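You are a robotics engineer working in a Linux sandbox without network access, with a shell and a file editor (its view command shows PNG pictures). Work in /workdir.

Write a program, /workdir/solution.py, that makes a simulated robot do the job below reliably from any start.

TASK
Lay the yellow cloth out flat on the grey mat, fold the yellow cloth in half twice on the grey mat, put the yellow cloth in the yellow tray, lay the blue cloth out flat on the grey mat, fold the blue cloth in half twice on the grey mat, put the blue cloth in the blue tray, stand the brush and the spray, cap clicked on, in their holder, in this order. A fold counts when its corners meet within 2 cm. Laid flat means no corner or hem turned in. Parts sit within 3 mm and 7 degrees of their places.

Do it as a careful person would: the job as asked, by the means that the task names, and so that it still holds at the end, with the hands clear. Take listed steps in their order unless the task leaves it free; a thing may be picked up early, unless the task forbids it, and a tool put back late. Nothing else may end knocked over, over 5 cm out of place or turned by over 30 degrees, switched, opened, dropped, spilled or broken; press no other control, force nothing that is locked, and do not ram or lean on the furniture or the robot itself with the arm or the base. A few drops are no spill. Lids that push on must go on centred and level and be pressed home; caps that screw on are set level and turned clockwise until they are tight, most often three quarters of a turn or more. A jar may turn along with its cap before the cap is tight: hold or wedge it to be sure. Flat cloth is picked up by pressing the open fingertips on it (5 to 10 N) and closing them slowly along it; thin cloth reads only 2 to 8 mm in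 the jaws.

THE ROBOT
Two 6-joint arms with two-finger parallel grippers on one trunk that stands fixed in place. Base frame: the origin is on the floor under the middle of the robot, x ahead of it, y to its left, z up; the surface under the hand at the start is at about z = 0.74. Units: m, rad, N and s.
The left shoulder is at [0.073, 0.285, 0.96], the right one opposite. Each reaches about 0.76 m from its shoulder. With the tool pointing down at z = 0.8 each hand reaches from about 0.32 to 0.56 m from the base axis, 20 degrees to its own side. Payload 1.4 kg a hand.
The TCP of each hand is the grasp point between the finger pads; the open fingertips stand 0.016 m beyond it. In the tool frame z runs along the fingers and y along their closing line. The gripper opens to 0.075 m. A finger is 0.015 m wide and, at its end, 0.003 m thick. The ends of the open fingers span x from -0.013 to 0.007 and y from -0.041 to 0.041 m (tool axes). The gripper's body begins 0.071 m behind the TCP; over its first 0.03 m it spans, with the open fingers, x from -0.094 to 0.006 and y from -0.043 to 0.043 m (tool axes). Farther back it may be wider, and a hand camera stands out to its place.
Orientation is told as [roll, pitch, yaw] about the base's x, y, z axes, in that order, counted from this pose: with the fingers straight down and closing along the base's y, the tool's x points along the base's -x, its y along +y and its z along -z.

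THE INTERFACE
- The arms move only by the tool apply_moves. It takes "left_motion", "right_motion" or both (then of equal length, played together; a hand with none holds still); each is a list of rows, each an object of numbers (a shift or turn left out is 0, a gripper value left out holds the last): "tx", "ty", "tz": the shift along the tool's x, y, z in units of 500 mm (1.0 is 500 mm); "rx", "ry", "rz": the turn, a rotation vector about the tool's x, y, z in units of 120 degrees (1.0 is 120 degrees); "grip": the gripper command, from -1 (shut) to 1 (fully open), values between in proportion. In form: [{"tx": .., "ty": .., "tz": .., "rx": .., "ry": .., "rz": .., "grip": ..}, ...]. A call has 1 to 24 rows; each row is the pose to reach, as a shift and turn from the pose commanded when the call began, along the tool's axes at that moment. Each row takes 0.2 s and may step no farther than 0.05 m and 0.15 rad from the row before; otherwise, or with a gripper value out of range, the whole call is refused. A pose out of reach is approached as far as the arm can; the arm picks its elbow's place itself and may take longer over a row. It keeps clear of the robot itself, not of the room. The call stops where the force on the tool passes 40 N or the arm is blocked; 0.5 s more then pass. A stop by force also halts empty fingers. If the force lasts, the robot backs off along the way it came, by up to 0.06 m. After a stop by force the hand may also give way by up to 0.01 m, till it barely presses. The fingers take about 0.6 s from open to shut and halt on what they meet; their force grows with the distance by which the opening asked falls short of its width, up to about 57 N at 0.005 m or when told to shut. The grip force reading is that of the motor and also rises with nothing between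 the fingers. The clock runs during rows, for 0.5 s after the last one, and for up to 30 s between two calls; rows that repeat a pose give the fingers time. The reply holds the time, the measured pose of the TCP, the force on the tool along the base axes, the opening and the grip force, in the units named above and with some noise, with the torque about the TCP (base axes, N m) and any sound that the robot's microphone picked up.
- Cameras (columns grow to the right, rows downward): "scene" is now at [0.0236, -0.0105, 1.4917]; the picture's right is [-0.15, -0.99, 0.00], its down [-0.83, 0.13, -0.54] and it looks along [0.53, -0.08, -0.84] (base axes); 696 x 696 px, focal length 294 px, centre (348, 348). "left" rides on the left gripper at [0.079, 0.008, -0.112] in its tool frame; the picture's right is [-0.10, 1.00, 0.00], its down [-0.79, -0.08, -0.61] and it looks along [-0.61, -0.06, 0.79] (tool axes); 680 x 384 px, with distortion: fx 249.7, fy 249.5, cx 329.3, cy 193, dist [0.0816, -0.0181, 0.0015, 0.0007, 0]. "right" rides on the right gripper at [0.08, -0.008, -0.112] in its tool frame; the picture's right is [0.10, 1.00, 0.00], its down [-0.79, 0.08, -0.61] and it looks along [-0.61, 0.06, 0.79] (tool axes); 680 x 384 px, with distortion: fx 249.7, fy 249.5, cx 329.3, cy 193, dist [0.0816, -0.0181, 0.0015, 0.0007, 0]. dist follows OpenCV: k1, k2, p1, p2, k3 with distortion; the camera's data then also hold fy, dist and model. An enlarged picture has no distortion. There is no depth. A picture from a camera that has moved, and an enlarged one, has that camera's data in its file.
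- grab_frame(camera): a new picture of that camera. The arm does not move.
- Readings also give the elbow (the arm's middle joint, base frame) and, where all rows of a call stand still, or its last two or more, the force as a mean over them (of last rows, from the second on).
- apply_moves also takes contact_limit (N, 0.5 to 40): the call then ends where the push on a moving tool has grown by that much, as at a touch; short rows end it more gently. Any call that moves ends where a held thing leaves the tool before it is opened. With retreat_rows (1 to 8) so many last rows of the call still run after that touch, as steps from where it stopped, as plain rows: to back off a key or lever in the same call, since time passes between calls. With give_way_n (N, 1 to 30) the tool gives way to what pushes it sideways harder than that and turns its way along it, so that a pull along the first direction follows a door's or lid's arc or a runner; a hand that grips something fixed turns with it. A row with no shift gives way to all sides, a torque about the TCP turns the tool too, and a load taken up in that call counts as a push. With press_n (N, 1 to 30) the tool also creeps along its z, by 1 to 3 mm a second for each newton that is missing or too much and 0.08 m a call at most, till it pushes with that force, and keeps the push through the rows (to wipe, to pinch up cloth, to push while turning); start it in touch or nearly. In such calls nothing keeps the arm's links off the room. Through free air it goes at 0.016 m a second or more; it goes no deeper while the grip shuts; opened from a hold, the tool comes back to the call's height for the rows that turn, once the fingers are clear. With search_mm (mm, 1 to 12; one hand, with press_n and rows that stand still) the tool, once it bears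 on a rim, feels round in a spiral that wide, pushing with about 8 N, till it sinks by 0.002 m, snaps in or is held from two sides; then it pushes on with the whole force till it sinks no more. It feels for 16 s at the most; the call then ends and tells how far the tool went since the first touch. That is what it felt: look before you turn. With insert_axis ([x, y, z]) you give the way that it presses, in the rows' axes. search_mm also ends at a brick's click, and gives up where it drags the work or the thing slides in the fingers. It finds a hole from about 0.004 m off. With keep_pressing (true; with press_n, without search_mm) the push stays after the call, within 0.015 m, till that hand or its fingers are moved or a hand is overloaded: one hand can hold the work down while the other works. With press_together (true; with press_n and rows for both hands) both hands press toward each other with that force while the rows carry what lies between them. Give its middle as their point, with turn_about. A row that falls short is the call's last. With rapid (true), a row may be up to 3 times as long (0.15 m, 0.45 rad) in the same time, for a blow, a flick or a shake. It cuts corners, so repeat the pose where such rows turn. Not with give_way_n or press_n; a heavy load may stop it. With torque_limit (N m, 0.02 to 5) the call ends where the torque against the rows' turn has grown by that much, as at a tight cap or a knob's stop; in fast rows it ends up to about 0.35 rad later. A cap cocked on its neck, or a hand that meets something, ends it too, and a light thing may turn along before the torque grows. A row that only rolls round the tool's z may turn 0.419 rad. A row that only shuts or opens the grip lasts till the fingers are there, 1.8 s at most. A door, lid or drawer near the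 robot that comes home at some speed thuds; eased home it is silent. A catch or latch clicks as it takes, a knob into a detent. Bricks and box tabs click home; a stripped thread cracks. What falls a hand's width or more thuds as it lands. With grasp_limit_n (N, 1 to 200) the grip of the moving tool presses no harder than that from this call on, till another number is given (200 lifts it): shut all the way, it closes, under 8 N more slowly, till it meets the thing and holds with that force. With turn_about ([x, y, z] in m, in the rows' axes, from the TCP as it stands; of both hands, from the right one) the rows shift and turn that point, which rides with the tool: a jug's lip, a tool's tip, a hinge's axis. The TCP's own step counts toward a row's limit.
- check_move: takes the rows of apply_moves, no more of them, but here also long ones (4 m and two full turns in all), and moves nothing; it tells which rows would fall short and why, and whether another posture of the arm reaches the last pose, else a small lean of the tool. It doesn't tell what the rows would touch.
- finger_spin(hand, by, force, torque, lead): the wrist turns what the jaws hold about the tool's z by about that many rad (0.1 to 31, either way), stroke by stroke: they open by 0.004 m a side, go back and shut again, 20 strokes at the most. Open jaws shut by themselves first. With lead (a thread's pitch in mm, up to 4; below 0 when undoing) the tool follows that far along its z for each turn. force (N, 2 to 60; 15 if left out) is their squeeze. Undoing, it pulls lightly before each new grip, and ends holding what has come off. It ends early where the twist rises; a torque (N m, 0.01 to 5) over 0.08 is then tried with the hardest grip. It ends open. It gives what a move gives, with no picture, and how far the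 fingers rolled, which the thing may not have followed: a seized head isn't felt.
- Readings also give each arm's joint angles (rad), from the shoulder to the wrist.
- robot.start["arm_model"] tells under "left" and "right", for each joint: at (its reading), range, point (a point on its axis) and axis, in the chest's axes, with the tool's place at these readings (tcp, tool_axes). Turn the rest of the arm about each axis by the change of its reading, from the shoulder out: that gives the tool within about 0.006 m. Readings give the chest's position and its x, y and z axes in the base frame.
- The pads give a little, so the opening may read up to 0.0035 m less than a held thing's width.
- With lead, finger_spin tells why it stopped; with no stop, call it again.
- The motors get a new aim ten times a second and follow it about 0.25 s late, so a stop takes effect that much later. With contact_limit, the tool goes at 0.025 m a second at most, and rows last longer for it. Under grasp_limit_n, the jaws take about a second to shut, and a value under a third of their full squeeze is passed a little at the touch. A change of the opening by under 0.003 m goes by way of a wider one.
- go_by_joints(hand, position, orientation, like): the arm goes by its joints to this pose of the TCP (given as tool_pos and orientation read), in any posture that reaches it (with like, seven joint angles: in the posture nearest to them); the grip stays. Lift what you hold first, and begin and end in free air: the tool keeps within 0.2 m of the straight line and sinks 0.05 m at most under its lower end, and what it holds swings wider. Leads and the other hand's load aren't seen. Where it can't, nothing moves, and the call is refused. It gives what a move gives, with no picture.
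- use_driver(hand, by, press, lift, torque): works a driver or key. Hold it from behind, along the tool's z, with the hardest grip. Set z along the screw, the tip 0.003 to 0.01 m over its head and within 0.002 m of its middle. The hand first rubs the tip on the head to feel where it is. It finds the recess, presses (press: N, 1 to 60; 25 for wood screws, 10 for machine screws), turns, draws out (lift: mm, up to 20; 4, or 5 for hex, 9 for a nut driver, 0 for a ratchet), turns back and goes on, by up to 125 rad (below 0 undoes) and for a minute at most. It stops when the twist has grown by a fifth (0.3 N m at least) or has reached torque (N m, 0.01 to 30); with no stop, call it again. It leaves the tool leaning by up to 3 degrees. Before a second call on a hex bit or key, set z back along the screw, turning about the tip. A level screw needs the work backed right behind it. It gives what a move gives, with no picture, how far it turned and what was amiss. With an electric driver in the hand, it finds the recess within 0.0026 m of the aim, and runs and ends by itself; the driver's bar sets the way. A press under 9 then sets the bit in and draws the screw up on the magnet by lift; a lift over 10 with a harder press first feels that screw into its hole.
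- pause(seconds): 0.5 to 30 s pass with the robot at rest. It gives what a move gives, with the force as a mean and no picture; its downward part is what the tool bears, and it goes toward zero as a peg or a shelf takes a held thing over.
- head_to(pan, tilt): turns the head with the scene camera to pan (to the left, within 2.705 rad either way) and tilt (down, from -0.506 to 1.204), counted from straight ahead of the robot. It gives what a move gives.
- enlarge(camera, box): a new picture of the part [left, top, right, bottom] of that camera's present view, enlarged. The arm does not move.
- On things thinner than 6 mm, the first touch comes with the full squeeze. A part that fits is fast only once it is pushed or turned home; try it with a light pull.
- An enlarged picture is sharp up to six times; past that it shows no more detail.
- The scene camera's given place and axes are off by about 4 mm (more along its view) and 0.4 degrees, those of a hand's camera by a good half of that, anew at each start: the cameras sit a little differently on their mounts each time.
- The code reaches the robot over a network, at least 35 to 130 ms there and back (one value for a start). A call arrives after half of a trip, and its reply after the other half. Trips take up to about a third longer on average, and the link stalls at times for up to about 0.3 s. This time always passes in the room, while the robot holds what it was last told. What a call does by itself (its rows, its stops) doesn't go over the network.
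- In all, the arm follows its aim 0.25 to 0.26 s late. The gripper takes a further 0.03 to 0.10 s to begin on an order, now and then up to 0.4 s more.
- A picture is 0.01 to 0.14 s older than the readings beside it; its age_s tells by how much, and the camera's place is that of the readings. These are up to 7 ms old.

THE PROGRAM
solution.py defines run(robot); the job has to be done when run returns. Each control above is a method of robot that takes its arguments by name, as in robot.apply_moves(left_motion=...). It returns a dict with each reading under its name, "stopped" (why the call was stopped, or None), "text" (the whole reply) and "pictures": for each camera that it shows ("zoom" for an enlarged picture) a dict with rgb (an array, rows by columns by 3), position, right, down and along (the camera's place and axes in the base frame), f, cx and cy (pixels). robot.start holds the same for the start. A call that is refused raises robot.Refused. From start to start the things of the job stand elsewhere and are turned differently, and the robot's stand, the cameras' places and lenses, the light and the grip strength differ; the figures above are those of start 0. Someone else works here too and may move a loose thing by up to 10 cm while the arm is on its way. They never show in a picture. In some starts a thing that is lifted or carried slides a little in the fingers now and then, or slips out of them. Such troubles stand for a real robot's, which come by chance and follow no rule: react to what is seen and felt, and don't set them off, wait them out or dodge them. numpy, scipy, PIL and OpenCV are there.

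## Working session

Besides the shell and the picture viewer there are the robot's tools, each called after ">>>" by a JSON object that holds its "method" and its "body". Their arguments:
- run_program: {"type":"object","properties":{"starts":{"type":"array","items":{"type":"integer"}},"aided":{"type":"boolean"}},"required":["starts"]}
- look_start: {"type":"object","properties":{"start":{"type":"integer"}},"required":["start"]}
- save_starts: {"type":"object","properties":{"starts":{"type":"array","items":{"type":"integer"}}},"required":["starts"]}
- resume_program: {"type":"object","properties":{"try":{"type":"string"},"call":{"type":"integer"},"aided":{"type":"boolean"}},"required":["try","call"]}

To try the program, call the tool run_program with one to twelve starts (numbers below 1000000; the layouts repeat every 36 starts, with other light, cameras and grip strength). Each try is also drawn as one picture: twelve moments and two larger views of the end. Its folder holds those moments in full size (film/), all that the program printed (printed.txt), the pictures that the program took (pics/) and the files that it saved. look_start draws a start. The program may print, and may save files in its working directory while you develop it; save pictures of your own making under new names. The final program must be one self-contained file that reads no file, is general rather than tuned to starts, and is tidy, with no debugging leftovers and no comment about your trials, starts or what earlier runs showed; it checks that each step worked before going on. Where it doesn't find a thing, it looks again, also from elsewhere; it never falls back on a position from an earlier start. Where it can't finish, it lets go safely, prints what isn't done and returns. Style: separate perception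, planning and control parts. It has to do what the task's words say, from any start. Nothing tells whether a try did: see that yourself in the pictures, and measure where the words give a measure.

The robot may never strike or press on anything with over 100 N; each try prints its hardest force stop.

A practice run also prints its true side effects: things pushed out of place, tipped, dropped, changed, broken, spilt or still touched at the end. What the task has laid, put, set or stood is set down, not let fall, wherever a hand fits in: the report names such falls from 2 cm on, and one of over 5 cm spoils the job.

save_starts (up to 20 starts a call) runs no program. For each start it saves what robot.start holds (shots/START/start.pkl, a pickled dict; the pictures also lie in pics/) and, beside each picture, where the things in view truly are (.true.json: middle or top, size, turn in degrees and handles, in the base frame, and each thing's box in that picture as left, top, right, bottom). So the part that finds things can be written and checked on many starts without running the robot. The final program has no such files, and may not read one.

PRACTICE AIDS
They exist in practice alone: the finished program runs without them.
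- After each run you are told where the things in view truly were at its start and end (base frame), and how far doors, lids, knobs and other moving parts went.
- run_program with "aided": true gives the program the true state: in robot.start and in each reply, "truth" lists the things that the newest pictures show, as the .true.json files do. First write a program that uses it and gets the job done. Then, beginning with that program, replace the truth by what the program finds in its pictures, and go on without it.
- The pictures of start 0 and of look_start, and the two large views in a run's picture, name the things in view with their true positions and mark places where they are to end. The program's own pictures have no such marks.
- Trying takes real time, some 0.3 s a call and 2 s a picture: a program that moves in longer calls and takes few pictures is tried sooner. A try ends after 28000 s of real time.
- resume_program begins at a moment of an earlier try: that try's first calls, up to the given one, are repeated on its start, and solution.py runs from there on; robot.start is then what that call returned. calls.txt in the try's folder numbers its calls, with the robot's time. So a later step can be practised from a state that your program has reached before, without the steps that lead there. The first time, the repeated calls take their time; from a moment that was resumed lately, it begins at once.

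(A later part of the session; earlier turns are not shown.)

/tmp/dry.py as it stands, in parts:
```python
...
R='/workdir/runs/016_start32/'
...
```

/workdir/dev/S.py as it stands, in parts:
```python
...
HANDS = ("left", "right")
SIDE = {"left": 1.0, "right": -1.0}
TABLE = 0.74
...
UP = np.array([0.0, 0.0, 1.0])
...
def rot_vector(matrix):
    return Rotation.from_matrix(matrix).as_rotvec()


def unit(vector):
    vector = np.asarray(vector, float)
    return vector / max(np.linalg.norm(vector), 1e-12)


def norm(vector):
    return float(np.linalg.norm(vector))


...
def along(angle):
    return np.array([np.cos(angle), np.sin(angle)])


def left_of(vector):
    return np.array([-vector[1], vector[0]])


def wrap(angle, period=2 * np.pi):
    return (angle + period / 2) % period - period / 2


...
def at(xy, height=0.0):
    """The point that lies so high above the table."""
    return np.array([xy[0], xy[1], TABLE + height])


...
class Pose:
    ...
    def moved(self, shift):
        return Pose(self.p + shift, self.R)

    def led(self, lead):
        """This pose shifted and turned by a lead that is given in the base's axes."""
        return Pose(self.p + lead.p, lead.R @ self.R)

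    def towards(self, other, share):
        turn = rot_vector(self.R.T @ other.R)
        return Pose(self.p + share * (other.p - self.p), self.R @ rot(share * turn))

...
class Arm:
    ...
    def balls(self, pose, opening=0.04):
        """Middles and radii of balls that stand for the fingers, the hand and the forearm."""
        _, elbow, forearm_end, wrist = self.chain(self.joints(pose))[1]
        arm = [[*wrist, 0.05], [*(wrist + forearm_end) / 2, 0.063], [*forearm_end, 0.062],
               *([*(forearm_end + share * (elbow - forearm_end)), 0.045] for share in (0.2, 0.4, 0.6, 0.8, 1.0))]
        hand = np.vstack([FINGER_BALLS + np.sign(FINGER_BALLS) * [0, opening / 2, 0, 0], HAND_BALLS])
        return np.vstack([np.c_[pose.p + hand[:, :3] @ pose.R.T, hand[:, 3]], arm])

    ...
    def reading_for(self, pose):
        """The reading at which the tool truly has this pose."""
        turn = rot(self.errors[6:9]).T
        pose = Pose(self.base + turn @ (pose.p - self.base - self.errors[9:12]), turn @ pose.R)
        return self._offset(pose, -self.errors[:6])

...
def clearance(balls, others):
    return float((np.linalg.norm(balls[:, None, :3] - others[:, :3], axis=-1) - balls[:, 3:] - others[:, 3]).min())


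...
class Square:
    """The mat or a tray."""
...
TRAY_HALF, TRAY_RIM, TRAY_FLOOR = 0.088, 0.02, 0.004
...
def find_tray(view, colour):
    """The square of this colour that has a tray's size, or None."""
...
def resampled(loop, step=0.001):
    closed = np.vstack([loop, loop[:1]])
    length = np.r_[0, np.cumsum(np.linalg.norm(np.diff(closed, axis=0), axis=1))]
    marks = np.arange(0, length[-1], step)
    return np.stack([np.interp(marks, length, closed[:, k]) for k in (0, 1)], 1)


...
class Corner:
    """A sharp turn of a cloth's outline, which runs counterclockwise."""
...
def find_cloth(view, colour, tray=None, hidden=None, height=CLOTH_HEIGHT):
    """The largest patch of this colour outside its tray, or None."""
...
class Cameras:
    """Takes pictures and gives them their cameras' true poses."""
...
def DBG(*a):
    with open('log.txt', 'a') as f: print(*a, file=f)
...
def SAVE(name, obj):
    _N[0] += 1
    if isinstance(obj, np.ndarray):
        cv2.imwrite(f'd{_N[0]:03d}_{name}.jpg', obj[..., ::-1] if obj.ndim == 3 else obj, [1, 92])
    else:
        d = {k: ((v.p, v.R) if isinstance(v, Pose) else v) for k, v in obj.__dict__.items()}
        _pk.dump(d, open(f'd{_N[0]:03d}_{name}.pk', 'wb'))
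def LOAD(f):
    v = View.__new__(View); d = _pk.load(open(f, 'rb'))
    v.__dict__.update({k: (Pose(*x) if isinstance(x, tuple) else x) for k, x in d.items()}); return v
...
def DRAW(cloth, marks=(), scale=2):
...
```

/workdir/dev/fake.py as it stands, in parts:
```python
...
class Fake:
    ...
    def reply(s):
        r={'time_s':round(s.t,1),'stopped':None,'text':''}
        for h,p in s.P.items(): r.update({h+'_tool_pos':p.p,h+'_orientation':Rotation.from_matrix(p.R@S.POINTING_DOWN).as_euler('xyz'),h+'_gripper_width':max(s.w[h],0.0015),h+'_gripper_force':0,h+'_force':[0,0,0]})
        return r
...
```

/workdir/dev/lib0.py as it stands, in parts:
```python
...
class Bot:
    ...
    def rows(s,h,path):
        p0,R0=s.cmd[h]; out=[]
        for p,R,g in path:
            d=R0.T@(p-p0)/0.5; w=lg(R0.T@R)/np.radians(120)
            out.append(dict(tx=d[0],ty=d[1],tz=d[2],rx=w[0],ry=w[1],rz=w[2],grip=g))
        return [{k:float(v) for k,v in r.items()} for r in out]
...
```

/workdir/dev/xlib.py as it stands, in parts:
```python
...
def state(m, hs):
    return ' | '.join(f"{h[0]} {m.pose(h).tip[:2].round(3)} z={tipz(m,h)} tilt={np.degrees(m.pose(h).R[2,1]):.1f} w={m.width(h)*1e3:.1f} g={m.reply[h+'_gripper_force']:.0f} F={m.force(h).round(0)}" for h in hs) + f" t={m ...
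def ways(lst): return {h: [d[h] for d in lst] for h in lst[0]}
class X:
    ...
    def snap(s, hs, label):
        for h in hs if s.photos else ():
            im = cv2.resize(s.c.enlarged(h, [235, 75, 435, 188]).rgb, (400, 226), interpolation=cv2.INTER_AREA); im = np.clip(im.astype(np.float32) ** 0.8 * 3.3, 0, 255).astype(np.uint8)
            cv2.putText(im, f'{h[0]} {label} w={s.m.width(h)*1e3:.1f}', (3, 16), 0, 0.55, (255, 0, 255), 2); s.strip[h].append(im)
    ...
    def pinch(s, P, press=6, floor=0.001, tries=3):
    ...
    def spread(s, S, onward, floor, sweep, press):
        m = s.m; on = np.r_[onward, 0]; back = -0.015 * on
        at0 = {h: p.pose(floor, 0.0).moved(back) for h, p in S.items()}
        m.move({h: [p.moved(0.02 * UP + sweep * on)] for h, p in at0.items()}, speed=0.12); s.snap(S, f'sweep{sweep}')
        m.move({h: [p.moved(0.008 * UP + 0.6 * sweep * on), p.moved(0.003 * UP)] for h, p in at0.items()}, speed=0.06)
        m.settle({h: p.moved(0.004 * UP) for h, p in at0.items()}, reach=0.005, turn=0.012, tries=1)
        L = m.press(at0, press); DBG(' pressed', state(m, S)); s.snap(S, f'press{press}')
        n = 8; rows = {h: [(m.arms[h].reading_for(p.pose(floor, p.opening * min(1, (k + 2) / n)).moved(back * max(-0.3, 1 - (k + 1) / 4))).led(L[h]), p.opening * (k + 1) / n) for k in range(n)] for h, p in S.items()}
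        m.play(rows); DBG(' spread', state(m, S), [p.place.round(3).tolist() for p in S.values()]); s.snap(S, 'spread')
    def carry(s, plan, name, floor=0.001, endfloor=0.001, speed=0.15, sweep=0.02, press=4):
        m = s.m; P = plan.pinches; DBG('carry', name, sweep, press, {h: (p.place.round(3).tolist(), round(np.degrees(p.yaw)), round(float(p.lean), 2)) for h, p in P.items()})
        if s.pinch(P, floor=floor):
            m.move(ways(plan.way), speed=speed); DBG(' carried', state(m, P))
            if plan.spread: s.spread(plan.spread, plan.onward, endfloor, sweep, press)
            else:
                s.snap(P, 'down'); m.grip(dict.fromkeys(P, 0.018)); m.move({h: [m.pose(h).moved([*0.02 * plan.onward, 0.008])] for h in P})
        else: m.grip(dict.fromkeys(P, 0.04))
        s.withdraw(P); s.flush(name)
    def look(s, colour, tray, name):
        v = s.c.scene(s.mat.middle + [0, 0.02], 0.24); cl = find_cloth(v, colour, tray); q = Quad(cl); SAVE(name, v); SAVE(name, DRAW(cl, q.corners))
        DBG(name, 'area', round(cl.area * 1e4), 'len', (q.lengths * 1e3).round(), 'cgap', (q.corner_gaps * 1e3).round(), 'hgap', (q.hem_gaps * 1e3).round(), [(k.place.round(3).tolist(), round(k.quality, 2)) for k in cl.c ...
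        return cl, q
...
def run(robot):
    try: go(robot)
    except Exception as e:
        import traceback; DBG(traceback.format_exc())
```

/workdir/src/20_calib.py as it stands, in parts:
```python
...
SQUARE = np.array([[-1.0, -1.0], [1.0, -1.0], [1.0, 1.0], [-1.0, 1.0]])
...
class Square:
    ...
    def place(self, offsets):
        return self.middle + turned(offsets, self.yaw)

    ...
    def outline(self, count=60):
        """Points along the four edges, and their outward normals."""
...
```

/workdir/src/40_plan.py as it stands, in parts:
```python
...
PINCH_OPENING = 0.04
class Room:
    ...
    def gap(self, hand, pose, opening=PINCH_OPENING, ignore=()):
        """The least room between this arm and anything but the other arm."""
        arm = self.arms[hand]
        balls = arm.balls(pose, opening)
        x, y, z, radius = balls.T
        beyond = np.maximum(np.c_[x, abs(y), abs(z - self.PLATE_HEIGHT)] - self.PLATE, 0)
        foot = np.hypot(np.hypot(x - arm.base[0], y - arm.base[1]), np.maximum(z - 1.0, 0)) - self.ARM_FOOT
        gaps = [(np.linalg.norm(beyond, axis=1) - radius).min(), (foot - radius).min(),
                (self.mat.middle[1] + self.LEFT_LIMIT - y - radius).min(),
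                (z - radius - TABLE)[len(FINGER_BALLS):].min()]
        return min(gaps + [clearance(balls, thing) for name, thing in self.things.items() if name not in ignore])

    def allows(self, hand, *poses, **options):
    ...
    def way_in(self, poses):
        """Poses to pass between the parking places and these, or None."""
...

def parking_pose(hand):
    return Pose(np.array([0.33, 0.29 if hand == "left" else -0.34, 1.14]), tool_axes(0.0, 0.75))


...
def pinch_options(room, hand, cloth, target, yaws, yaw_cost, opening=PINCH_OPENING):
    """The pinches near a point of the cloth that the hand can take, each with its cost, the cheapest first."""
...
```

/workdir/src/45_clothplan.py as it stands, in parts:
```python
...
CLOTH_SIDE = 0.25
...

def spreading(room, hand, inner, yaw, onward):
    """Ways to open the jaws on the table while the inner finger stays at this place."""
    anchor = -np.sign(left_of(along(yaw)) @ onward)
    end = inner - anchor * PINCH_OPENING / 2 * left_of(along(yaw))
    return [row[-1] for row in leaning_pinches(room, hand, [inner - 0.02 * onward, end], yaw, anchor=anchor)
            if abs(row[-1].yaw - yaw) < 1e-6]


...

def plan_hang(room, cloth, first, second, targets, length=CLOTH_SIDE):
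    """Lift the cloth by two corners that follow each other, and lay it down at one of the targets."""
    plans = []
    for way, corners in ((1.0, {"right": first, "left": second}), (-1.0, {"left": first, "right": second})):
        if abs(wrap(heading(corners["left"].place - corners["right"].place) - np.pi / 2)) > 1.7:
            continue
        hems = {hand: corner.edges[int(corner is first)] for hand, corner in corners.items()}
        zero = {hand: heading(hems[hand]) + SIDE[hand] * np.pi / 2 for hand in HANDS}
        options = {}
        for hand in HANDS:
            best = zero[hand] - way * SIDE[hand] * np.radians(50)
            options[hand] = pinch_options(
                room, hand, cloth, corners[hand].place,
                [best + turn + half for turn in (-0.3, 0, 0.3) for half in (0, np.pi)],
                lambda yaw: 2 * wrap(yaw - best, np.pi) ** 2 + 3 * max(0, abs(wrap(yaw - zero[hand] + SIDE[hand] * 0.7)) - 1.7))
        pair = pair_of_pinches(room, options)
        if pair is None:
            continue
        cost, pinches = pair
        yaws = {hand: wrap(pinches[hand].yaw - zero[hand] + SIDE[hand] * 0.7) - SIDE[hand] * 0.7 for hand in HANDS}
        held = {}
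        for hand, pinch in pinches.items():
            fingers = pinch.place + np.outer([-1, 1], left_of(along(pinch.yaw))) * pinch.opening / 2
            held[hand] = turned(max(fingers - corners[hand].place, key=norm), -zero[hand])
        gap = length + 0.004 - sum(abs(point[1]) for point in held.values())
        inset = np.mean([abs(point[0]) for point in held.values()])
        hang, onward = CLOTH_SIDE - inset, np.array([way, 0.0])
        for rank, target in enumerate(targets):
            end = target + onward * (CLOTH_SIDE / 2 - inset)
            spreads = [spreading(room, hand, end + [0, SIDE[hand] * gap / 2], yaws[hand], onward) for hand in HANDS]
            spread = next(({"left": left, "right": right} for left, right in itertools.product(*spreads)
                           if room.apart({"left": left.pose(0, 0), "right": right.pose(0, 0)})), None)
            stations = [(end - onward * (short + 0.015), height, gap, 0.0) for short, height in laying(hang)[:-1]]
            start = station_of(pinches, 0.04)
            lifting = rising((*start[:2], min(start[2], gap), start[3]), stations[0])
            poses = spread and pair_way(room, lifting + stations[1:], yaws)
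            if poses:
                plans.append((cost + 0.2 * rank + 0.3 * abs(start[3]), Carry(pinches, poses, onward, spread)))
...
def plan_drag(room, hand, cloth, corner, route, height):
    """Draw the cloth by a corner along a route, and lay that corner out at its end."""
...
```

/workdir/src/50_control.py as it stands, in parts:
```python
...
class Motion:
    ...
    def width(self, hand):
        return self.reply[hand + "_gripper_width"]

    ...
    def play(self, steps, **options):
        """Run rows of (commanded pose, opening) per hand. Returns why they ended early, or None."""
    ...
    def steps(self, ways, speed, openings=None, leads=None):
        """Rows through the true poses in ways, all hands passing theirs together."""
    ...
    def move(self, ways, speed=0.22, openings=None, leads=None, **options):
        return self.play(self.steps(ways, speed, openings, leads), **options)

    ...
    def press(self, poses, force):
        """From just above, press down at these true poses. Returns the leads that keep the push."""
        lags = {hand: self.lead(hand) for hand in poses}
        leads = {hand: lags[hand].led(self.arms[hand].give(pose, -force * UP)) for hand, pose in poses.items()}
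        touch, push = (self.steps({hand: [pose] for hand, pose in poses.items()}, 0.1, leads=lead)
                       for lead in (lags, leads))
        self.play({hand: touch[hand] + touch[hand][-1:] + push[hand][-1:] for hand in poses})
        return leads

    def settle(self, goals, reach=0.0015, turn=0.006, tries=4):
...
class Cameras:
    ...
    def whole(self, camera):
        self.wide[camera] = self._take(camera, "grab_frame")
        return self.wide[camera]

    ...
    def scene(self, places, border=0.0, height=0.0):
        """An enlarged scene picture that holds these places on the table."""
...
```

View /tmp/m.png

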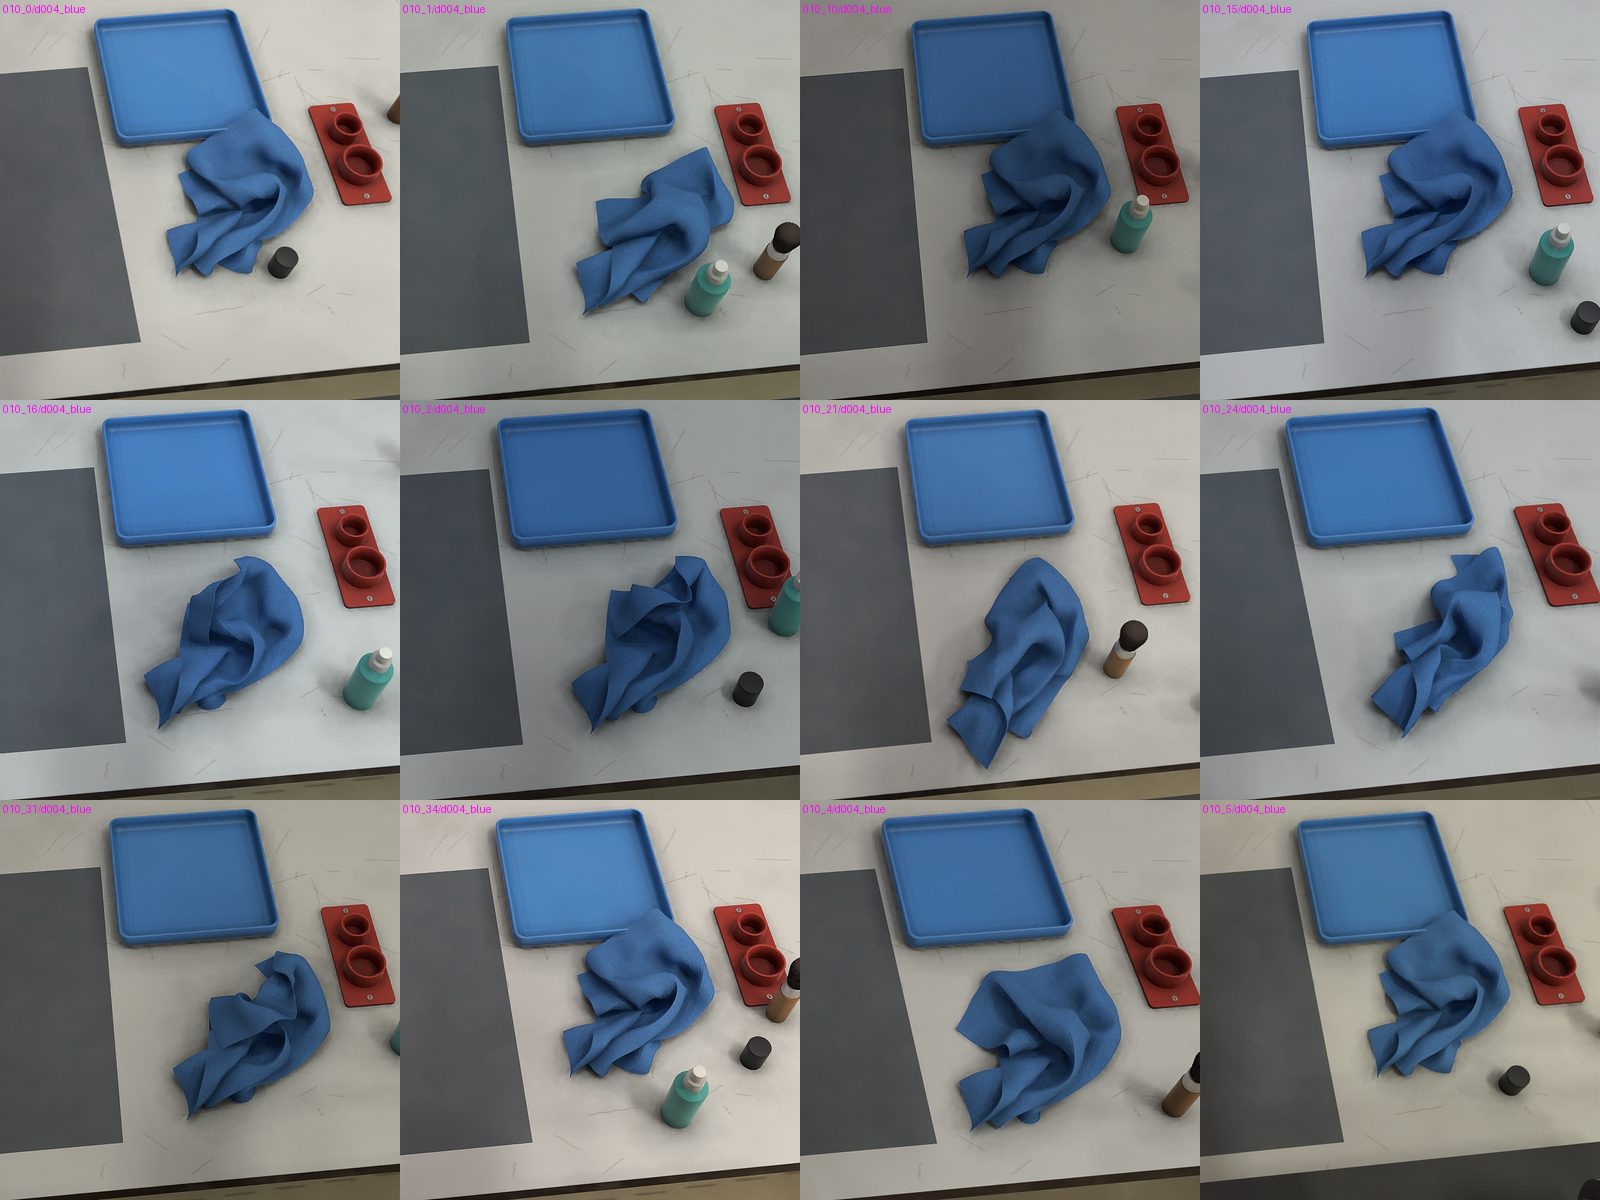

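View /tmp/m2.png

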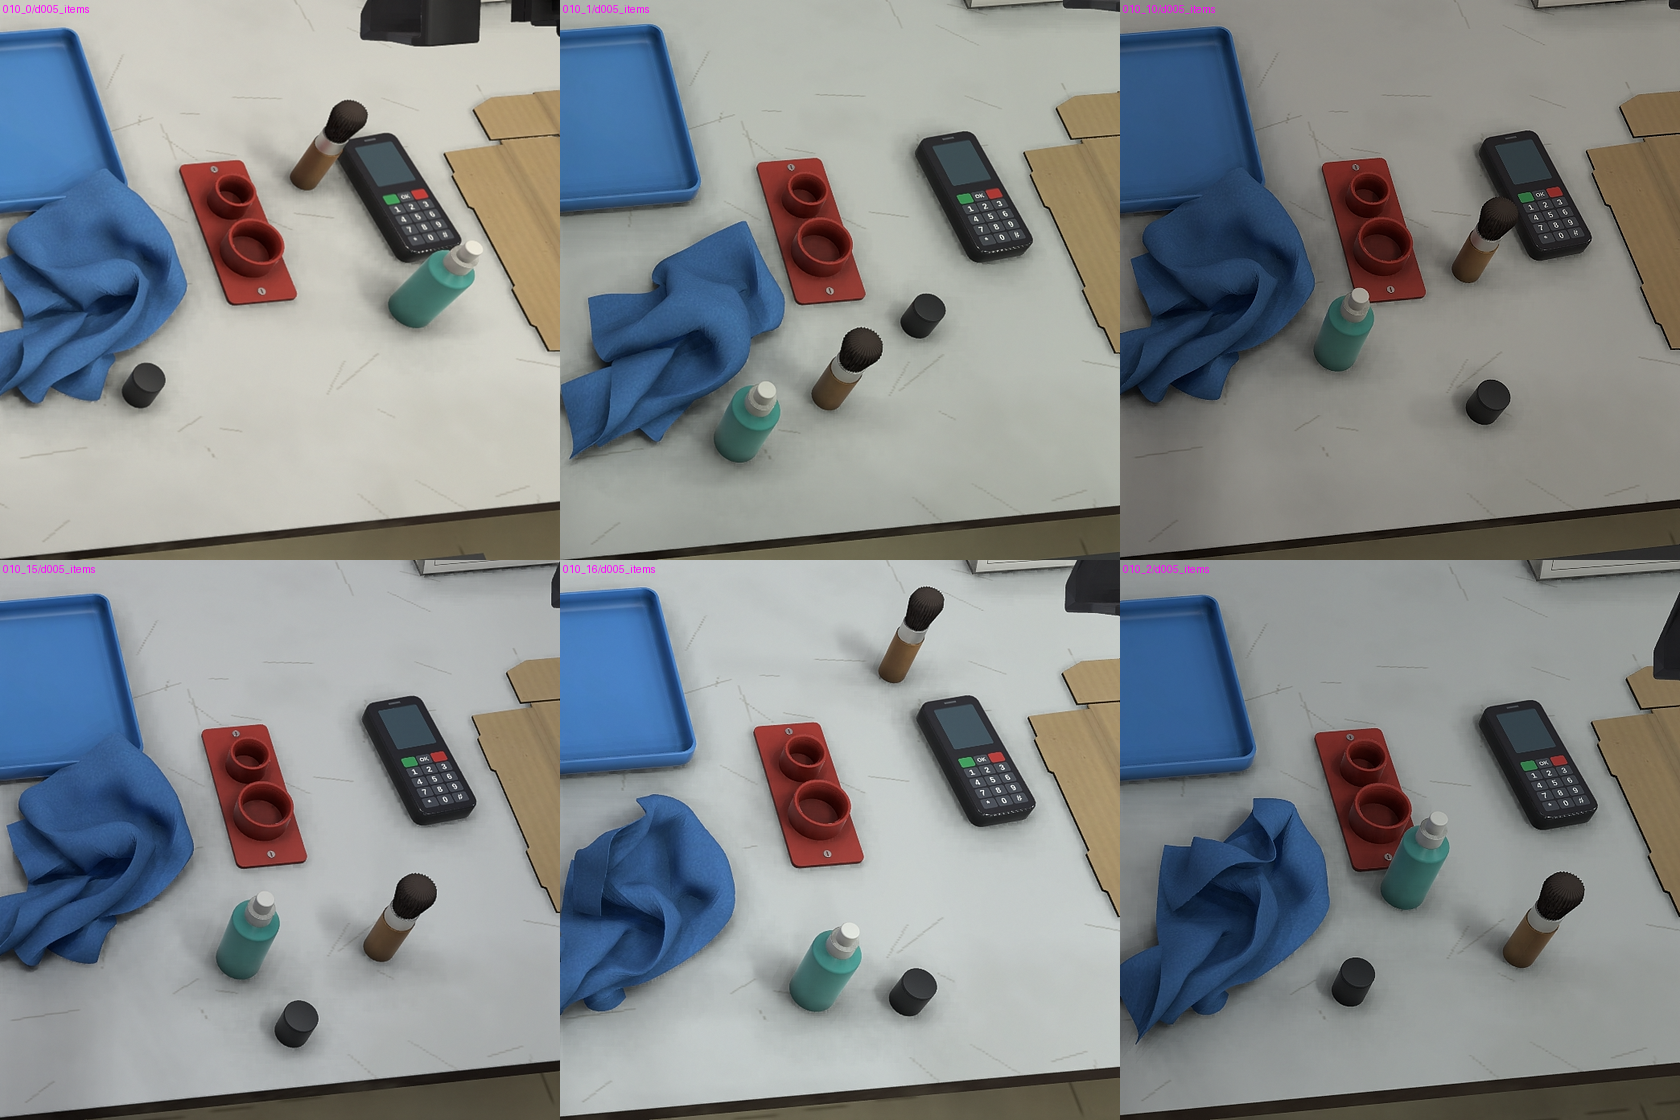

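```bash
cd /workdir; python3 - <<'E'
import re
p='src/50_control.py'; s=open(p).read()
old=s[s.index('        touch, push = (self.steps('):s.index('        return leads\n')]
new='''        rows = self.steps({hand: [pose] for hand, pose in poses.items()}, 0.1, leads=lags)
        for hand, pose in poses.items():
            touch, opening = rows[hand][-1]
            push = self.arms[hand].reading_for(pose).led(leads[hand])
            count = int(max(norm(push.p - touch.p) / 0.04, norm(rot_vector(touch.R.T @ push.R)) / 0.12)) + 1
            rows[hand] += [(touch.towards(push, k / count), opening) for k in range(count + 1)]
        self.play(rows)
'''
s=s.replace(old,new); open(p,'w').write(s)
p='src/45_clothplan.py'; s=open(p).read()
s=s.replace('def spreading(room, hand, inner, yaw, onward):','def spreading(room, hand, inner, yaw, onward, opening=PINCH_OPENING):')
s=s.replace('end = inner - anchor * PINCH_OPENING / 2 * left_of(along(yaw))','end = inner - anchor * opening / 2 * left_of(along(yaw))')
s=s.replace('[inner - 0.02 * onward, end], yaw, anchor=anchor)','[inner - 0.02 * onward, end], yaw, anchor=anchor, opening=opening)')
s=s.replace('def plan_hang(room, cloth, first, second, targets, length=CLOTH_SIDE):','def plan_hang(room, cloth, first, second, targets, length=CLOTH_SIDE, style=(0.87, 0.0, 0.0, 0.04, 0.004)):')
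s=s.replace('''    plans = []
    for way, corners in ((1.0''','''    plans = []
    slant, inset_along, inset_across, opening, stretch = style
    for way, corners in ((1.0''')
s=s.replace('''            best = zero[hand] - way * SIDE[hand] * np.radians(50)
            options[hand] = pinch_options(
                room, hand, cloth, corners[hand].place,
                [best + turn + half for turn in (-0.3, 0, 0.3) for half in (0, np.pi)],
                lambda yaw: 2 * wrap(yaw - best, np.pi) ** 2 + 3 * max(0, abs(wrap(yaw - zero[hand] + SIDE[hand] * 0.7)) - 1.7))
''','''            best = zero[hand] - way * SIDE[hand] * slant
            offset = np.array([inset_along, inset_across]) + (opening / 2 * along(slant) if inset_along else 0)
            options[hand] = pinch_options(
                room, hand, cloth, corners[hand].place + offset[0] * hems[hand] - offset[1] * way * along(zero[hand]),
                [best + turn + half for turn in (-0.25, 0, 0.25) for half in (0, np.pi)],
                lambda yaw: 8 * wrap(yaw - best, np.pi) ** 2 + 3 * max(0, abs(wrap(yaw - zero[hand] + SIDE[hand] * 0.7)) - 1.7), opening)
''')
s=s.replace('gap = length + 0.004 - sum','gap = length + stretch - sum')
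s=s.replace('SIDE[hand] * gap / 2], yaws[hand], onward) for','SIDE[hand] * gap / 2], yaws[hand], onward, opening) for')
open(p,'w').write(s)
p='src/40_plan.py'; s=open(p).read()
s=s.replace('''        return min(gaps + [clearance(balls, thing) for name, thing in self.things.items() if name not in ignore])
''','''        low = balls[z - radius < TABLE + 0.12]
        return min(gaps + [clearance(low, thing) for name, thing in self.things.items() if name not in ignore and len(low)])
''')
s=s.replace('''def parking_pose(hand):''','''def rim_balls(tray):
    return np.array([[*at(place, TRAY_RIM - 0.002), -0.003] for place in resampled(tray.place(SQUARE * TRAY_HALF), 0.012)])


def column_balls(place, radius, height):
    return np.array([[*at(place, z), radius] for z in np.arange(height - radius / 2, 0, -radius)])


def parking_pose(hand):''')
open(p,'w').write(s)
E
cat > dev/e7.py <<'E'
STY={'B':((0.87,0,0,0.04,-0.008),0.0),'C':((1.57,0.009,0.016,0.046,0.0),0.0),'D':((1.57,0.009,0.016,0.046,0.0),0.025),'E':((1.57,0.009,0.007,0.04,0.0),0.01),'F':((0.3,0.008,0.009,0.04,-0.002),0.0)}
def quad_corners(cl,q):
    out=[]
    for k,p in enumerate(q.corners):
        near=[c for c in cl.corners if norm(c.place-p)<0.035]; i=int(np.linalg.norm(cl.outline-p,axis=1).argmin())
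        best=max(near,key=lambda c:c.quality,default=None); ed=np.array([unit(q.corners[k-1]-p),unit(q.corners[(k+1)%4]-p)])
        if best is None or best.quality<0.25: best=Corner(cl.outline[i],i,ed,None,1.57,0.1)
        if q.corner_gaps[k]<0.006: best=Corner(best.place,best.index,ed,None,1.57,max(best.quality,0.6))
        out.append(best)
    return out
def pairs(cl,q):
    if cl.area>0.054 and abs(q.lengths-0.25).max()<0.03:
        K=quad_corners(cl,q); return [(K[i].quality+K[(i+1)%4].quality,K[i],K[(i+1)%4],0.25) for i in range(4)]
    out=[]; n=len(cl.outline)
    for a,b in itertools.permutations([k for k in cl.corners if k.angle<2.2],2):
        arc=(b.index-a.index)%n; ch=norm(a.place-b.place)
        if not(0.13<ch<0.275) or arc>340: continue
        bulge=max(0,(-(cl.stretch(a.index,0,arc)-a.place)@left_of(unit(b.place-a.place))).max())
        L=min(0.25,ch+0.6*(arc/1e3-ch)) if bulge<0.02 else min(0.25,ch)
        sharp=lambda k:max(k.quality,0.3*np.clip((2.1-k.angle)/0.6,0,1))
        out.append((sharp(a)+sharp(b)-5*abs(L-0.25)-12*bulge,a,b,L))
    return sorted(out,key=lambda t:-t[0])[:6]
def pull(x,cl,hands):
    room,mat=x.room,x.mat; opts=[]
    for K in cl.corners:
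        out=unit(K.place-cl.middle)
        for d in itertools.product(np.arange(-0.12,0.13,0.04),repeat=2):
            dest=mat.place(d); u=unit(dest-K.place); L=norm(dest-K.place)
            if L<0.08 or K.angle>2.2: continue
            opts.append((norm(dest-0.17*u-mat.middle)*6-out@u*1.0-K.quality*0.5-0.2*(2.2-K.angle),K,dest))
    for _,K,dest in sorted(opts,key=lambda t:t[0])[:60]:
        for h in sorted(HANDS,key=lambda h:-SIDE[h]*K.place[1])[:1]:
            if norm(dest-x.m.arms[h].base[:2])>0.62: continue
            p=plan_drag(room,h,cl,K,[dest],0.05)
            if p and room.way_in({h:p.pinches[h].pose(0.04)}) is not None: return p
def go(robot):
    x=X(robot); m,c,mat,room=x.m,x.c,x.mat,x.room; rng=x.rng; no=int(_os.getcwd().split('start')[-1]); col='blue' if no in BLUE else 'yellow'
    x.keep=('closed','sweep','spread','up'); trays={}
    for cc,sg in (('yellow',1),('blue',-1)):
        v=c.scene(mat.place([[-0.24,0.08*sg],[0.25,0.47*sg]])); trays[cc]=find_tray(v,cc); room.things[cc]=rim_balls(trays[cc])
        if cc==col: cl=find_cloth(v,cc,trays[cc]); SAVE('heap',v); SAVE('heap',DRAW(cl))
    tray=trays[col]; c.whole('scene'); v=c.scene(mat.place([[-0.22,-0.25],[0.22,-0.62]]),0.0,0.1); SAVE('items',v)
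    for n in ('screen spray','dust brush','spray cap'):
        if n in m.truth: t=m.truth[n]; room.things[n]=column_balls(t['centre'],t['size'][0]/2,t['size'][2])
    room.things['holder']=np.vstack([column_balls(mat.place([dx,-0.43]),0.022,0.025) for dx in (-0.03,0,0.03)])
    cy=np.clip(0,mat.middle[1]-0.025,mat.middle[1]+0.025); targets=[np.array([mat.middle[0]+dx,cy]) for dx in (-0.01,-0.025,-0.04,0.01,0.025)]
    q=None
    for k in range(9):
        if m.reply['time_s']>235: break
        name=rng.choice(list(STY)); shake=int(rng.random()<0.5); plans=[]; t0=_time.time()
        if norm(cl.middle-mat.middle)<0.17:
            for nm in (name,'B'):
                for sc,a,b,L in pairs(cl,q):
                    p=plan_hang(room,cl,a,b,targets,L,STY[nm][0])
                    if p: plans.append((p[0]-4*sc,p[1],a,b,L))
                if plans: name=nm; break
        DBG('plan time',round(_time.time()-t0,1))
        if not plans:
            p=pull(x,cl,HANDS)
            if not p: DBG('no plan'); break
            x.carry(p,'drag',sweep=0,press=5); cl,q=x.look(col,tray,'dragged'); continue
        _,p,a,b,L=min(plans,key=lambda p:p[0]); DBG('pair',a.place,b.place,round(a.quality,2),round(b.quality,2),round(L,3))
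        def gaps(q,pl,pr):
            i,j=(int(np.linalg.norm(q.corners-pp,axis=1).argmin()) for pp in (pl,pr)); return (q.corner_gaps[[i,j,(2*i-j)%4,(2*j-i)%4]]*1e3).round().astype(int).tolist()
        before=gaps(q,p.pinches['left'].place,p.pinches['right'].place); a0=cl.area
        SAVE('plan',DRAW(cl,[pp.place+sg*pp.opening/2*left_of(along(pp.yaw)) for pp in p.pinches.values() for sg in (-1,1)]))
        x.carry(p,'hang'+name,speed=0.18,sweep=STY[name][1],press=6,shake=shake); cl,q=x.look(col,tray,'laid')
        DBG('RES',col,name,'shake',shake,'way',int(p.onward[0]),'area',round(a0*1e4),round(cl.area*1e4),'before',before,'after',gaps(q,p.spread['left'].place,p.spread['right'].place),'hem',int(q.hem_gaps.max()*1e3),'w',x.widths)
BLUE=(1,4,21,24,31,34)
E
python3 - <<'E'
p='/workdir/dev/xlib.py'; s=open(p).read()
s=s.replace("for h in hs if s.photos else ():","for h in hs if s.photos and label.startswith(getattr(s,'keep','')) else ():")
s=s.replace("sweep=0.02, press=4):","sweep=0.02, press=4, shake=0):")
s=s.replace("""            m.move(ways(plan.way), speed=speed); DBG(' carried', state(m, P))
""","""            if shake:
                m.move(ways(plan.way[:4]), speed=speed); top = dict(m.command)
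                m.play({h: [(top[h].moved(np.array(d)), 0.0) for d in ([0, 0, -0.06], [0, 0, 0], [0.05, 0, -0.03], [0, 0, 0], [0.05, 0, -0.03], [0, 0, 0], [0, 0, 0], [0, 0, 0], [0, 0, 0], [0, 0, 0], [0, 0, 0])] for h in P}, rapid=True)
            m.move(ways(plan.way[4 * shake:]), speed=speed); DBG(' carried', state(m, P)); s.widths = [round(m.width(h) * 1e3, 1) for h in P]
""")
s=s.replace("        if s.pinch(P, floor=floor):","        s.widths = None\n        if s.pinch(P, floor=floor):")
s=s.replace("v = s.c.scene(s.mat.middle + [0, 0.02], 0.24)","v = s.c.scene(s.mat.middle + [0, 0.03 if colour == 'yellow' else -0.05], 0.26)")
s=s.replace("""        m.move({h: [p.moved(0.02 * UP + sweep * on)]""","""        m.move({h: [p.moved(0.022 * UP + sweep * on)]""")
open(p,'w').write(s)
E
python3 build.py dev/xlib.py dev/e7.py; cat dev/fake.py; cat /tmp/dry.py 2>/dev/null | head -30; cat build.py; sed -n 1,30p src/20_calib.py
```

```text
"""Offline dry run: a perfect fake robot that replays saved scene pictures; only catches coding errors."""
import sys,os,pickle,glob,importlib.util,numpy as np
spec=importlib.util.spec_from_file_location('sol','/workdir/solution.py'); S=importlib.util.module_from_spec(spec); sys.modules['sol']=S; spec.loader.exec_module(S)
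from scipy.spatial.transform import Rotation
class Fake:
    def __init__(s):
        s.P={h:S.parking_pose(h) for h in S.HANDS}; s.w=dict.fromkeys(S.HANDS,0.075); s.t=0; s.start=s.reply(); s.start['pictures']={'scene':{'f':float(sys.argv[1]) if len(sys.argv)>1 else 290.0}}
    def reply(s):
        r={'time_s':round(s.t,1),'stopped':None,'text':''}
        for h,p in s.P.items(): r.update({h+'_tool_pos':p.p,h+'_orientation':Rotation.from_matrix(p.R@S.POINTING_DOWN).as_euler('xyz'),h+'_gripper_width':max(s.w[h],0.0015),h+'_gripper_force':0,h+'_force':[0,0,0]})
        return r
    def apply_moves(s,rapid=False,**k):
        for h in S.HANDS:
            p0=s.P[h]
            for r in k.get(h+'_motion',[]):
                p=S.Pose(p0.p+p0.R@np.array([r['tx'],r['ty'],r['tz']])*0.5,p0.R@S.rot(np.array([r['rx'],r['ry'],r['rz']])*np.radians(120)))
                f=3 if rapid else 1
                assert S.norm(p.p-s.P[h].p)<0.05*f and S.norm(S.rot_vector(p.R.T@s.P[h].R))<0.15*f,'row too long'
                s.P[h]=p; s.w[h]=(r['grip']+1)/2*0.075
        s.t+=0.5+0.2*max(len(v) for n,v in k.items() if 'motion' in n); return s.reply()
exec(open('/workdir/dev/fake.py').read())
os.makedirs('/tmp/dry',exist_ok=True); os.chdir('/tmp/dry'); os.system('rm -f /tmp/dry/*')
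R='/workdir/runs/016_start32/'
views=iter([S.LOAD(R+f) for f in ['d001_dragged.pk']*2+['d003_laid.pk']*10+['d007_fold2.pk']*9])
S.set_up=lambda m,c:S.Square(np.array([0.43,0.01]),0); S.Cameras.scene=lambda *a:next(views); S.X.snap=lambda *a:None; S.find_tray=lambda *a:None
S.run(Fake()); print(open('log.txt').read()[-3000:])
"""build.py [experiment.py] | build.py final : concatenates src/ into solution.py (and dev/S.py for offline use)."""
import glob,sys,re
src=''.join(open(f).read() for f in sorted(glob.glob('/workdir/src/*.py')))
dbg=open('/workdir/dev/dbg.py').read()
open('/workdir/dev/S.py','w').write(src+dbg)
if len(sys.argv)>1 and sys.argv[1]=='final':
    out=''.join(l for l in src.splitlines(True) if not re.match(r'\s*(DBG|SAVE)\(',l) and '#DEV' not in l).rstrip()+'\n'
else:
    out=src+dbg+''.join(open(f).read() for f in sys.argv[1:])
compile(out,'solution.py','exec')
open('/workdir/solution.py','w').write(out)

# ----------------------------------------------------------------------------
# Perception: the mat, and the cameras' and arms' errors measured against it
# ----------------------------------------------------------------------------

SQUARE = np.array([[-1.0, -1.0], [1.0, -1.0], [1.0, 1.0], [-1.0, 1.0]])


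@dataclass
class Square:
    """The mat or a tray."""
    middle: np.ndarray
    yaw: float

    def place(self, offsets):
        return self.middle + turned(offsets, self.yaw)

    def offset(self, places):
        return turned(np.asarray(places, float) - self.middle, -self.yaw)

    def outline(self, count=60):
        """Points along the four edges, and their outward normals."""
        corners = self.place(SQUARE * MAT_HALF)
        points, normals = [], []
        for a, b in zip(corners, np.roll(corners, -1, 0)):
            points += [at(a + share * (b - a)) for share in np.linspace(0.02, 0.98, count)]
            normals += [np.r_[-left_of(unit(b - a)), 0.0]] * count
        return np.array(points), np.array(normals)
```

```bash
cd /workdir; cat > dev/dry.py <<'E'
exec(open('/workdir/dev/fake.py').read())
no=sys.argv[2]; d=f'/tmp/dry_start{no}'; os.makedirs(d,exist_ok=True); os.chdir(d); os.system(f'rm -f {d}/*')
R='/workdir/runs/'
first=[glob.glob(R+f'010_start{no}/d00*_{n}.pk')[0] for n in ('yellow','blue','items')]
views=iter([S.LOAD(f) for f in first+[R+'017_start0/d002_dragged.pk']+[R+'017_start0/d006_laid.pk']*20])
S.set_up=lambda m,c:(setattr(m,'truth',{}),S.Square(np.array([0.433,0.01]),0))[1]; S.Cameras.scene=lambda *a:next(views); S.Cameras.whole=lambda *a:None; S.X.snap=lambda *a:None
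if len(sys.argv)>3: S.BLUE=(0,)
S.run(Fake()); os.system("grep -vE '^ (landed|closed|pressed|spread|carried)' log.txt | cut -c1-200 | tail -40")
E
time python3 dev/dry.py 290 0; python3 dev/dry.py 291 0 blue | head -20
```

```text
plan time 1.5
pair [ 0.4657 -0.118 ] [0.5369 0.1262] 0.95 0.89 0.25
carry hangD 0.025 6 {'left': ([0.497, 0.125], -101, 0.1), 'right': ([0.434, -0.094], 65, 0.1)}
laid area 622 len [258. 254. 239. 251.] cgap [10.  4.  4.  1.] hgap [2. 1. 3. 4.] [([0.544, 0.118], 0.65), ([0.312, 0.136], 0.94), ([0.297, -0.112], 0.3), ([0.545, -0.136], 0.8)] [#24 t=41.4 real=3]
RES yellow D shake 0 way 1 area 584 622 before [2, 10, 1, 11] after [4, 4, 1, 10] hem 3 w [1.5, 1.5]
plan time 1.4
pair [ 0.5453 -0.1361] [0.5438 0.1182] 0.8 0.65 0.25
carry hangC 0.0 6 {'left': ([0.505, 0.11], -91, 0.1), 'right': ([0.506, -0.127], 89, 0.1)}
laid area 622 len [258. 254. 239. 251.] cgap [10.  4.  4.  1.] hgap [2. 1. 3. 4.] [([0.544, 0.118], 0.65), ([0.312, 0.136], 0.94), ([0.297, -0.112], 0.3), ([0.545, -0.136], 0.8)] [#38 t=66.0 real=5]
RES yellow C shake 1 way 1 area 622 622 before [4, 4, 1, 10] after [4, 4, 1, 10] hem 3 w [1.5, 1.5]
plan time 1.5
pair [ 0.5453 -0.1361] [0.5438 0.1182] 0.8 0.65 0.25
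carry hangC 0.0 6 {'left': ([0.505, 0.11], -91, 0.1), 'right': ([0.506, -0.127], 89, 0.1)}
laid area 622 len [258. 254. 239. 251.] cgap [10.  4.  4.  1.] hgap [2. 1. 3. 4.] [([0.544, 0.118], 0.65), ([0.312, 0.136], 0.94), ([0.297, -0.112], 0.3), ([0.545, -0.136], 0.8)] [#50 t=87.4 real=7]
RES yellow C shake 0 way 1 area 622 622 before [4, 4, 1, 10] after [4, 4, 1, 10] hem 3 w [1.5, 1.5]
plan time 1.2
pair [ 0.5453 -0.1361] [0.5438 0.1182] 0.8 0.65 0.25
carry hangE 0.01 6 {'left': ([0.517, 0.11], -91, 0.1), 'right': ([0.518, -0.127], 89, 0.1)}
laid area 622 len [258. 254. 239. 251.] cgap [10.  4.  4.  1.] hgap [2. 1. 3. 4.] [([0.544, 0.118], 0.65), ([0.312, 0.136], 0.94), ([0.297, -0.112], 0.3), ([0.545, -0.136], 0.8)] [#64 t=112.0 real=9]
RES yellow E shake 1 way 1 area 622 622 before [4, 4, 1, 10] after [4, 4, 1, 10] hem 3 w [1.5, 1.5]
plan time 2.3
pair [ 0.5453 -0.1361] [0.5438 0.1182] 0.8 0.65 0.25
carry hangB 0.0 6 {'left': ([0.522, 0.098], -51, 0.2), 'right': ([0.523, -0.116], 49, 0.2)}
laid area 622 len [258. 254. 239. 251.] cgap [10.  4.  4.  1.] hgap [2. 1. 3. 4.] [([0.544, 0.118], 0.65), ([0.312, 0.136], 0.94), ([0.297, -0.112], 0.3), ([0.545, -0.136], 0.8)] [#78 t=137.0 real=11]
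RES yellow B shake 1 way 1 area 622 622 before [4, 4, 1, 10] after [4, 4, 1, 10] hem 3 w [1.5, 1.5]
plan time 1.5
pair [ 0.5453 -0.1361] [0.5438 0.1182] 0.8 0.65 0.25
carry hangD 0.025 6 {'left': ([0.505, 0.11], -91, 0.1), 'right': ([0.506, -0.127], 89, 0.1)}
laid area 622 len [258. 254. 239. 251.] cgap [10.  4.  4.  1.] hgap [2. 1. 3. 4.] [([0.544, 0.118], 0.65), ([0.312, 0.136], 0.94), ([0.297, -0.112], 0.3), ([0.545, -0.136], 0.8)] [#90 t=158.8 real=13]
RES yellow D shake 0 way 1 area 622 622 before [4, 4, 1, 10] after [4, 4, 1, 10] hem 3 w [1.5, 1.5]
plan time 1.7
pair [ 0.5453 -0.1361] [0.5438 0.1182] 0.8 0.65 0.25
carry hangD 0.025 6 {'left': ([0.505, 0.11], -91, 0.1), 'right': ([0.506, -0.127], 89, 0.1)}
laid area 622 len [258. 254. 239. 251.] cgap [10.  4.  4.  1.] hgap [2. 1. 3. 4.] [([0.544, 0.118], 0.65), ([0.312, 0.136], 0.94), ([0.297, -0.112], 0.3), ([0.545, -0.136], 0.8)] [#102 t=180.6 real=16
RES yellow D shake 0 way 1 area 622 622 before [4, 4, 1, 10] after [4, 4, 1, 10] hem 3 w [1.5, 1.5]
plan time 3.2
pair [ 0.5453 -0.1361] [0.5438 0.1182] 0.8 0.65 0.25
carry hangB 0.0 6 {'left': ([0.522, 0.098], -51, 0.2), 'right': ([0.523, -0.116], 49, 0.2)}
laid area 622 len [258. 254. 239. 251.] cgap [10.  4.  4.  1.] hgap [2. 1. 3. 4.] [([0.544, 0.118], 0.65), ([0.312, 0.136], 0.94), ([0.297, -0.112], 0.3), ([0.545, -0.136], 0.8)] [#116 t=205.6 real=19
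RES yellow B shake 1 way 1 area 622 622 before [4, 4, 1, 10] after [4, 4, 1, 10] hem 3 w [1.5, 1.5]
Square(middle=array([0.433, 0.01 ]), yaw=0) [#0 t=0 real=0] /tmp/dry_start0
plan time 0.0
carry drag 0 5 {'right': ([0.373, -0.231], -21, 0.1)}
dragged area 37 len [153.  25. 152.  42.] cgap [0. 3. 0. 9.] hgap [15.  1. 15.  6.] [([0.379, -0.208], 0.06)] [#12 t=20.2 real=1]
plan time 0.0
carry drag 0 5 {'right': ([0.359, -0.228], 107, 0.1)}
dragged area 37 len [150.  24. 153.  43.] cgap [0. 3. 0. 9.] hgap [15.  1. 15.  7.] [([0.38, -0.208], 0.06)] [#24 t=40.8 real=2]
plan time 0.0
carry drag 0 5 {'right': ([0.36, -0.228], -73, 0.1)}
dragged area 37 len [150.  24. 153.  43.] cgap [0. 3. 0. 9.] hgap [15.  1. 15.  7.] [([0.38, -0.208], 0.06)] [#36 t=60.4 real=4]
plan time 0.0
carry drag 0 5 {'right': ([0.36, -0.228], -73, 0.1)}
dragged area 37 len [150.  24. 153.  43.] cgap [0. 3. 0. 9.] hgap [15.  1. 15.  7.] [([0.38, -0.208], 0.06)] [#48 t=80.0 real=5]
plan time 0.0
carry drag 0 5 {'right': ([0.36, -0.228], -73, 0.1)}
dragged area 37 len [150.  24. 153.  43.] cgap [0. 3. 0. 9.] hgap [15.  1. 15.  7.] [([0.38, -0.208], 0.06)] [#60 t=99.6 real=6]
plan time 0.0
carry drag 0 5 {'right': ([0.36, -0.228], -73, 0.1)}
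dragged area 37 len [150.  24. 153.  43.] cgap [0. 3. 0. 9.] hgap [15.  1. 15.  7.] [([0.38, -0.208], 0.06)] [#72 t=119.2 real=7]
plan time 0.0
real	0m20.720s
user	0m19.956s
sys	0m0.424s
```

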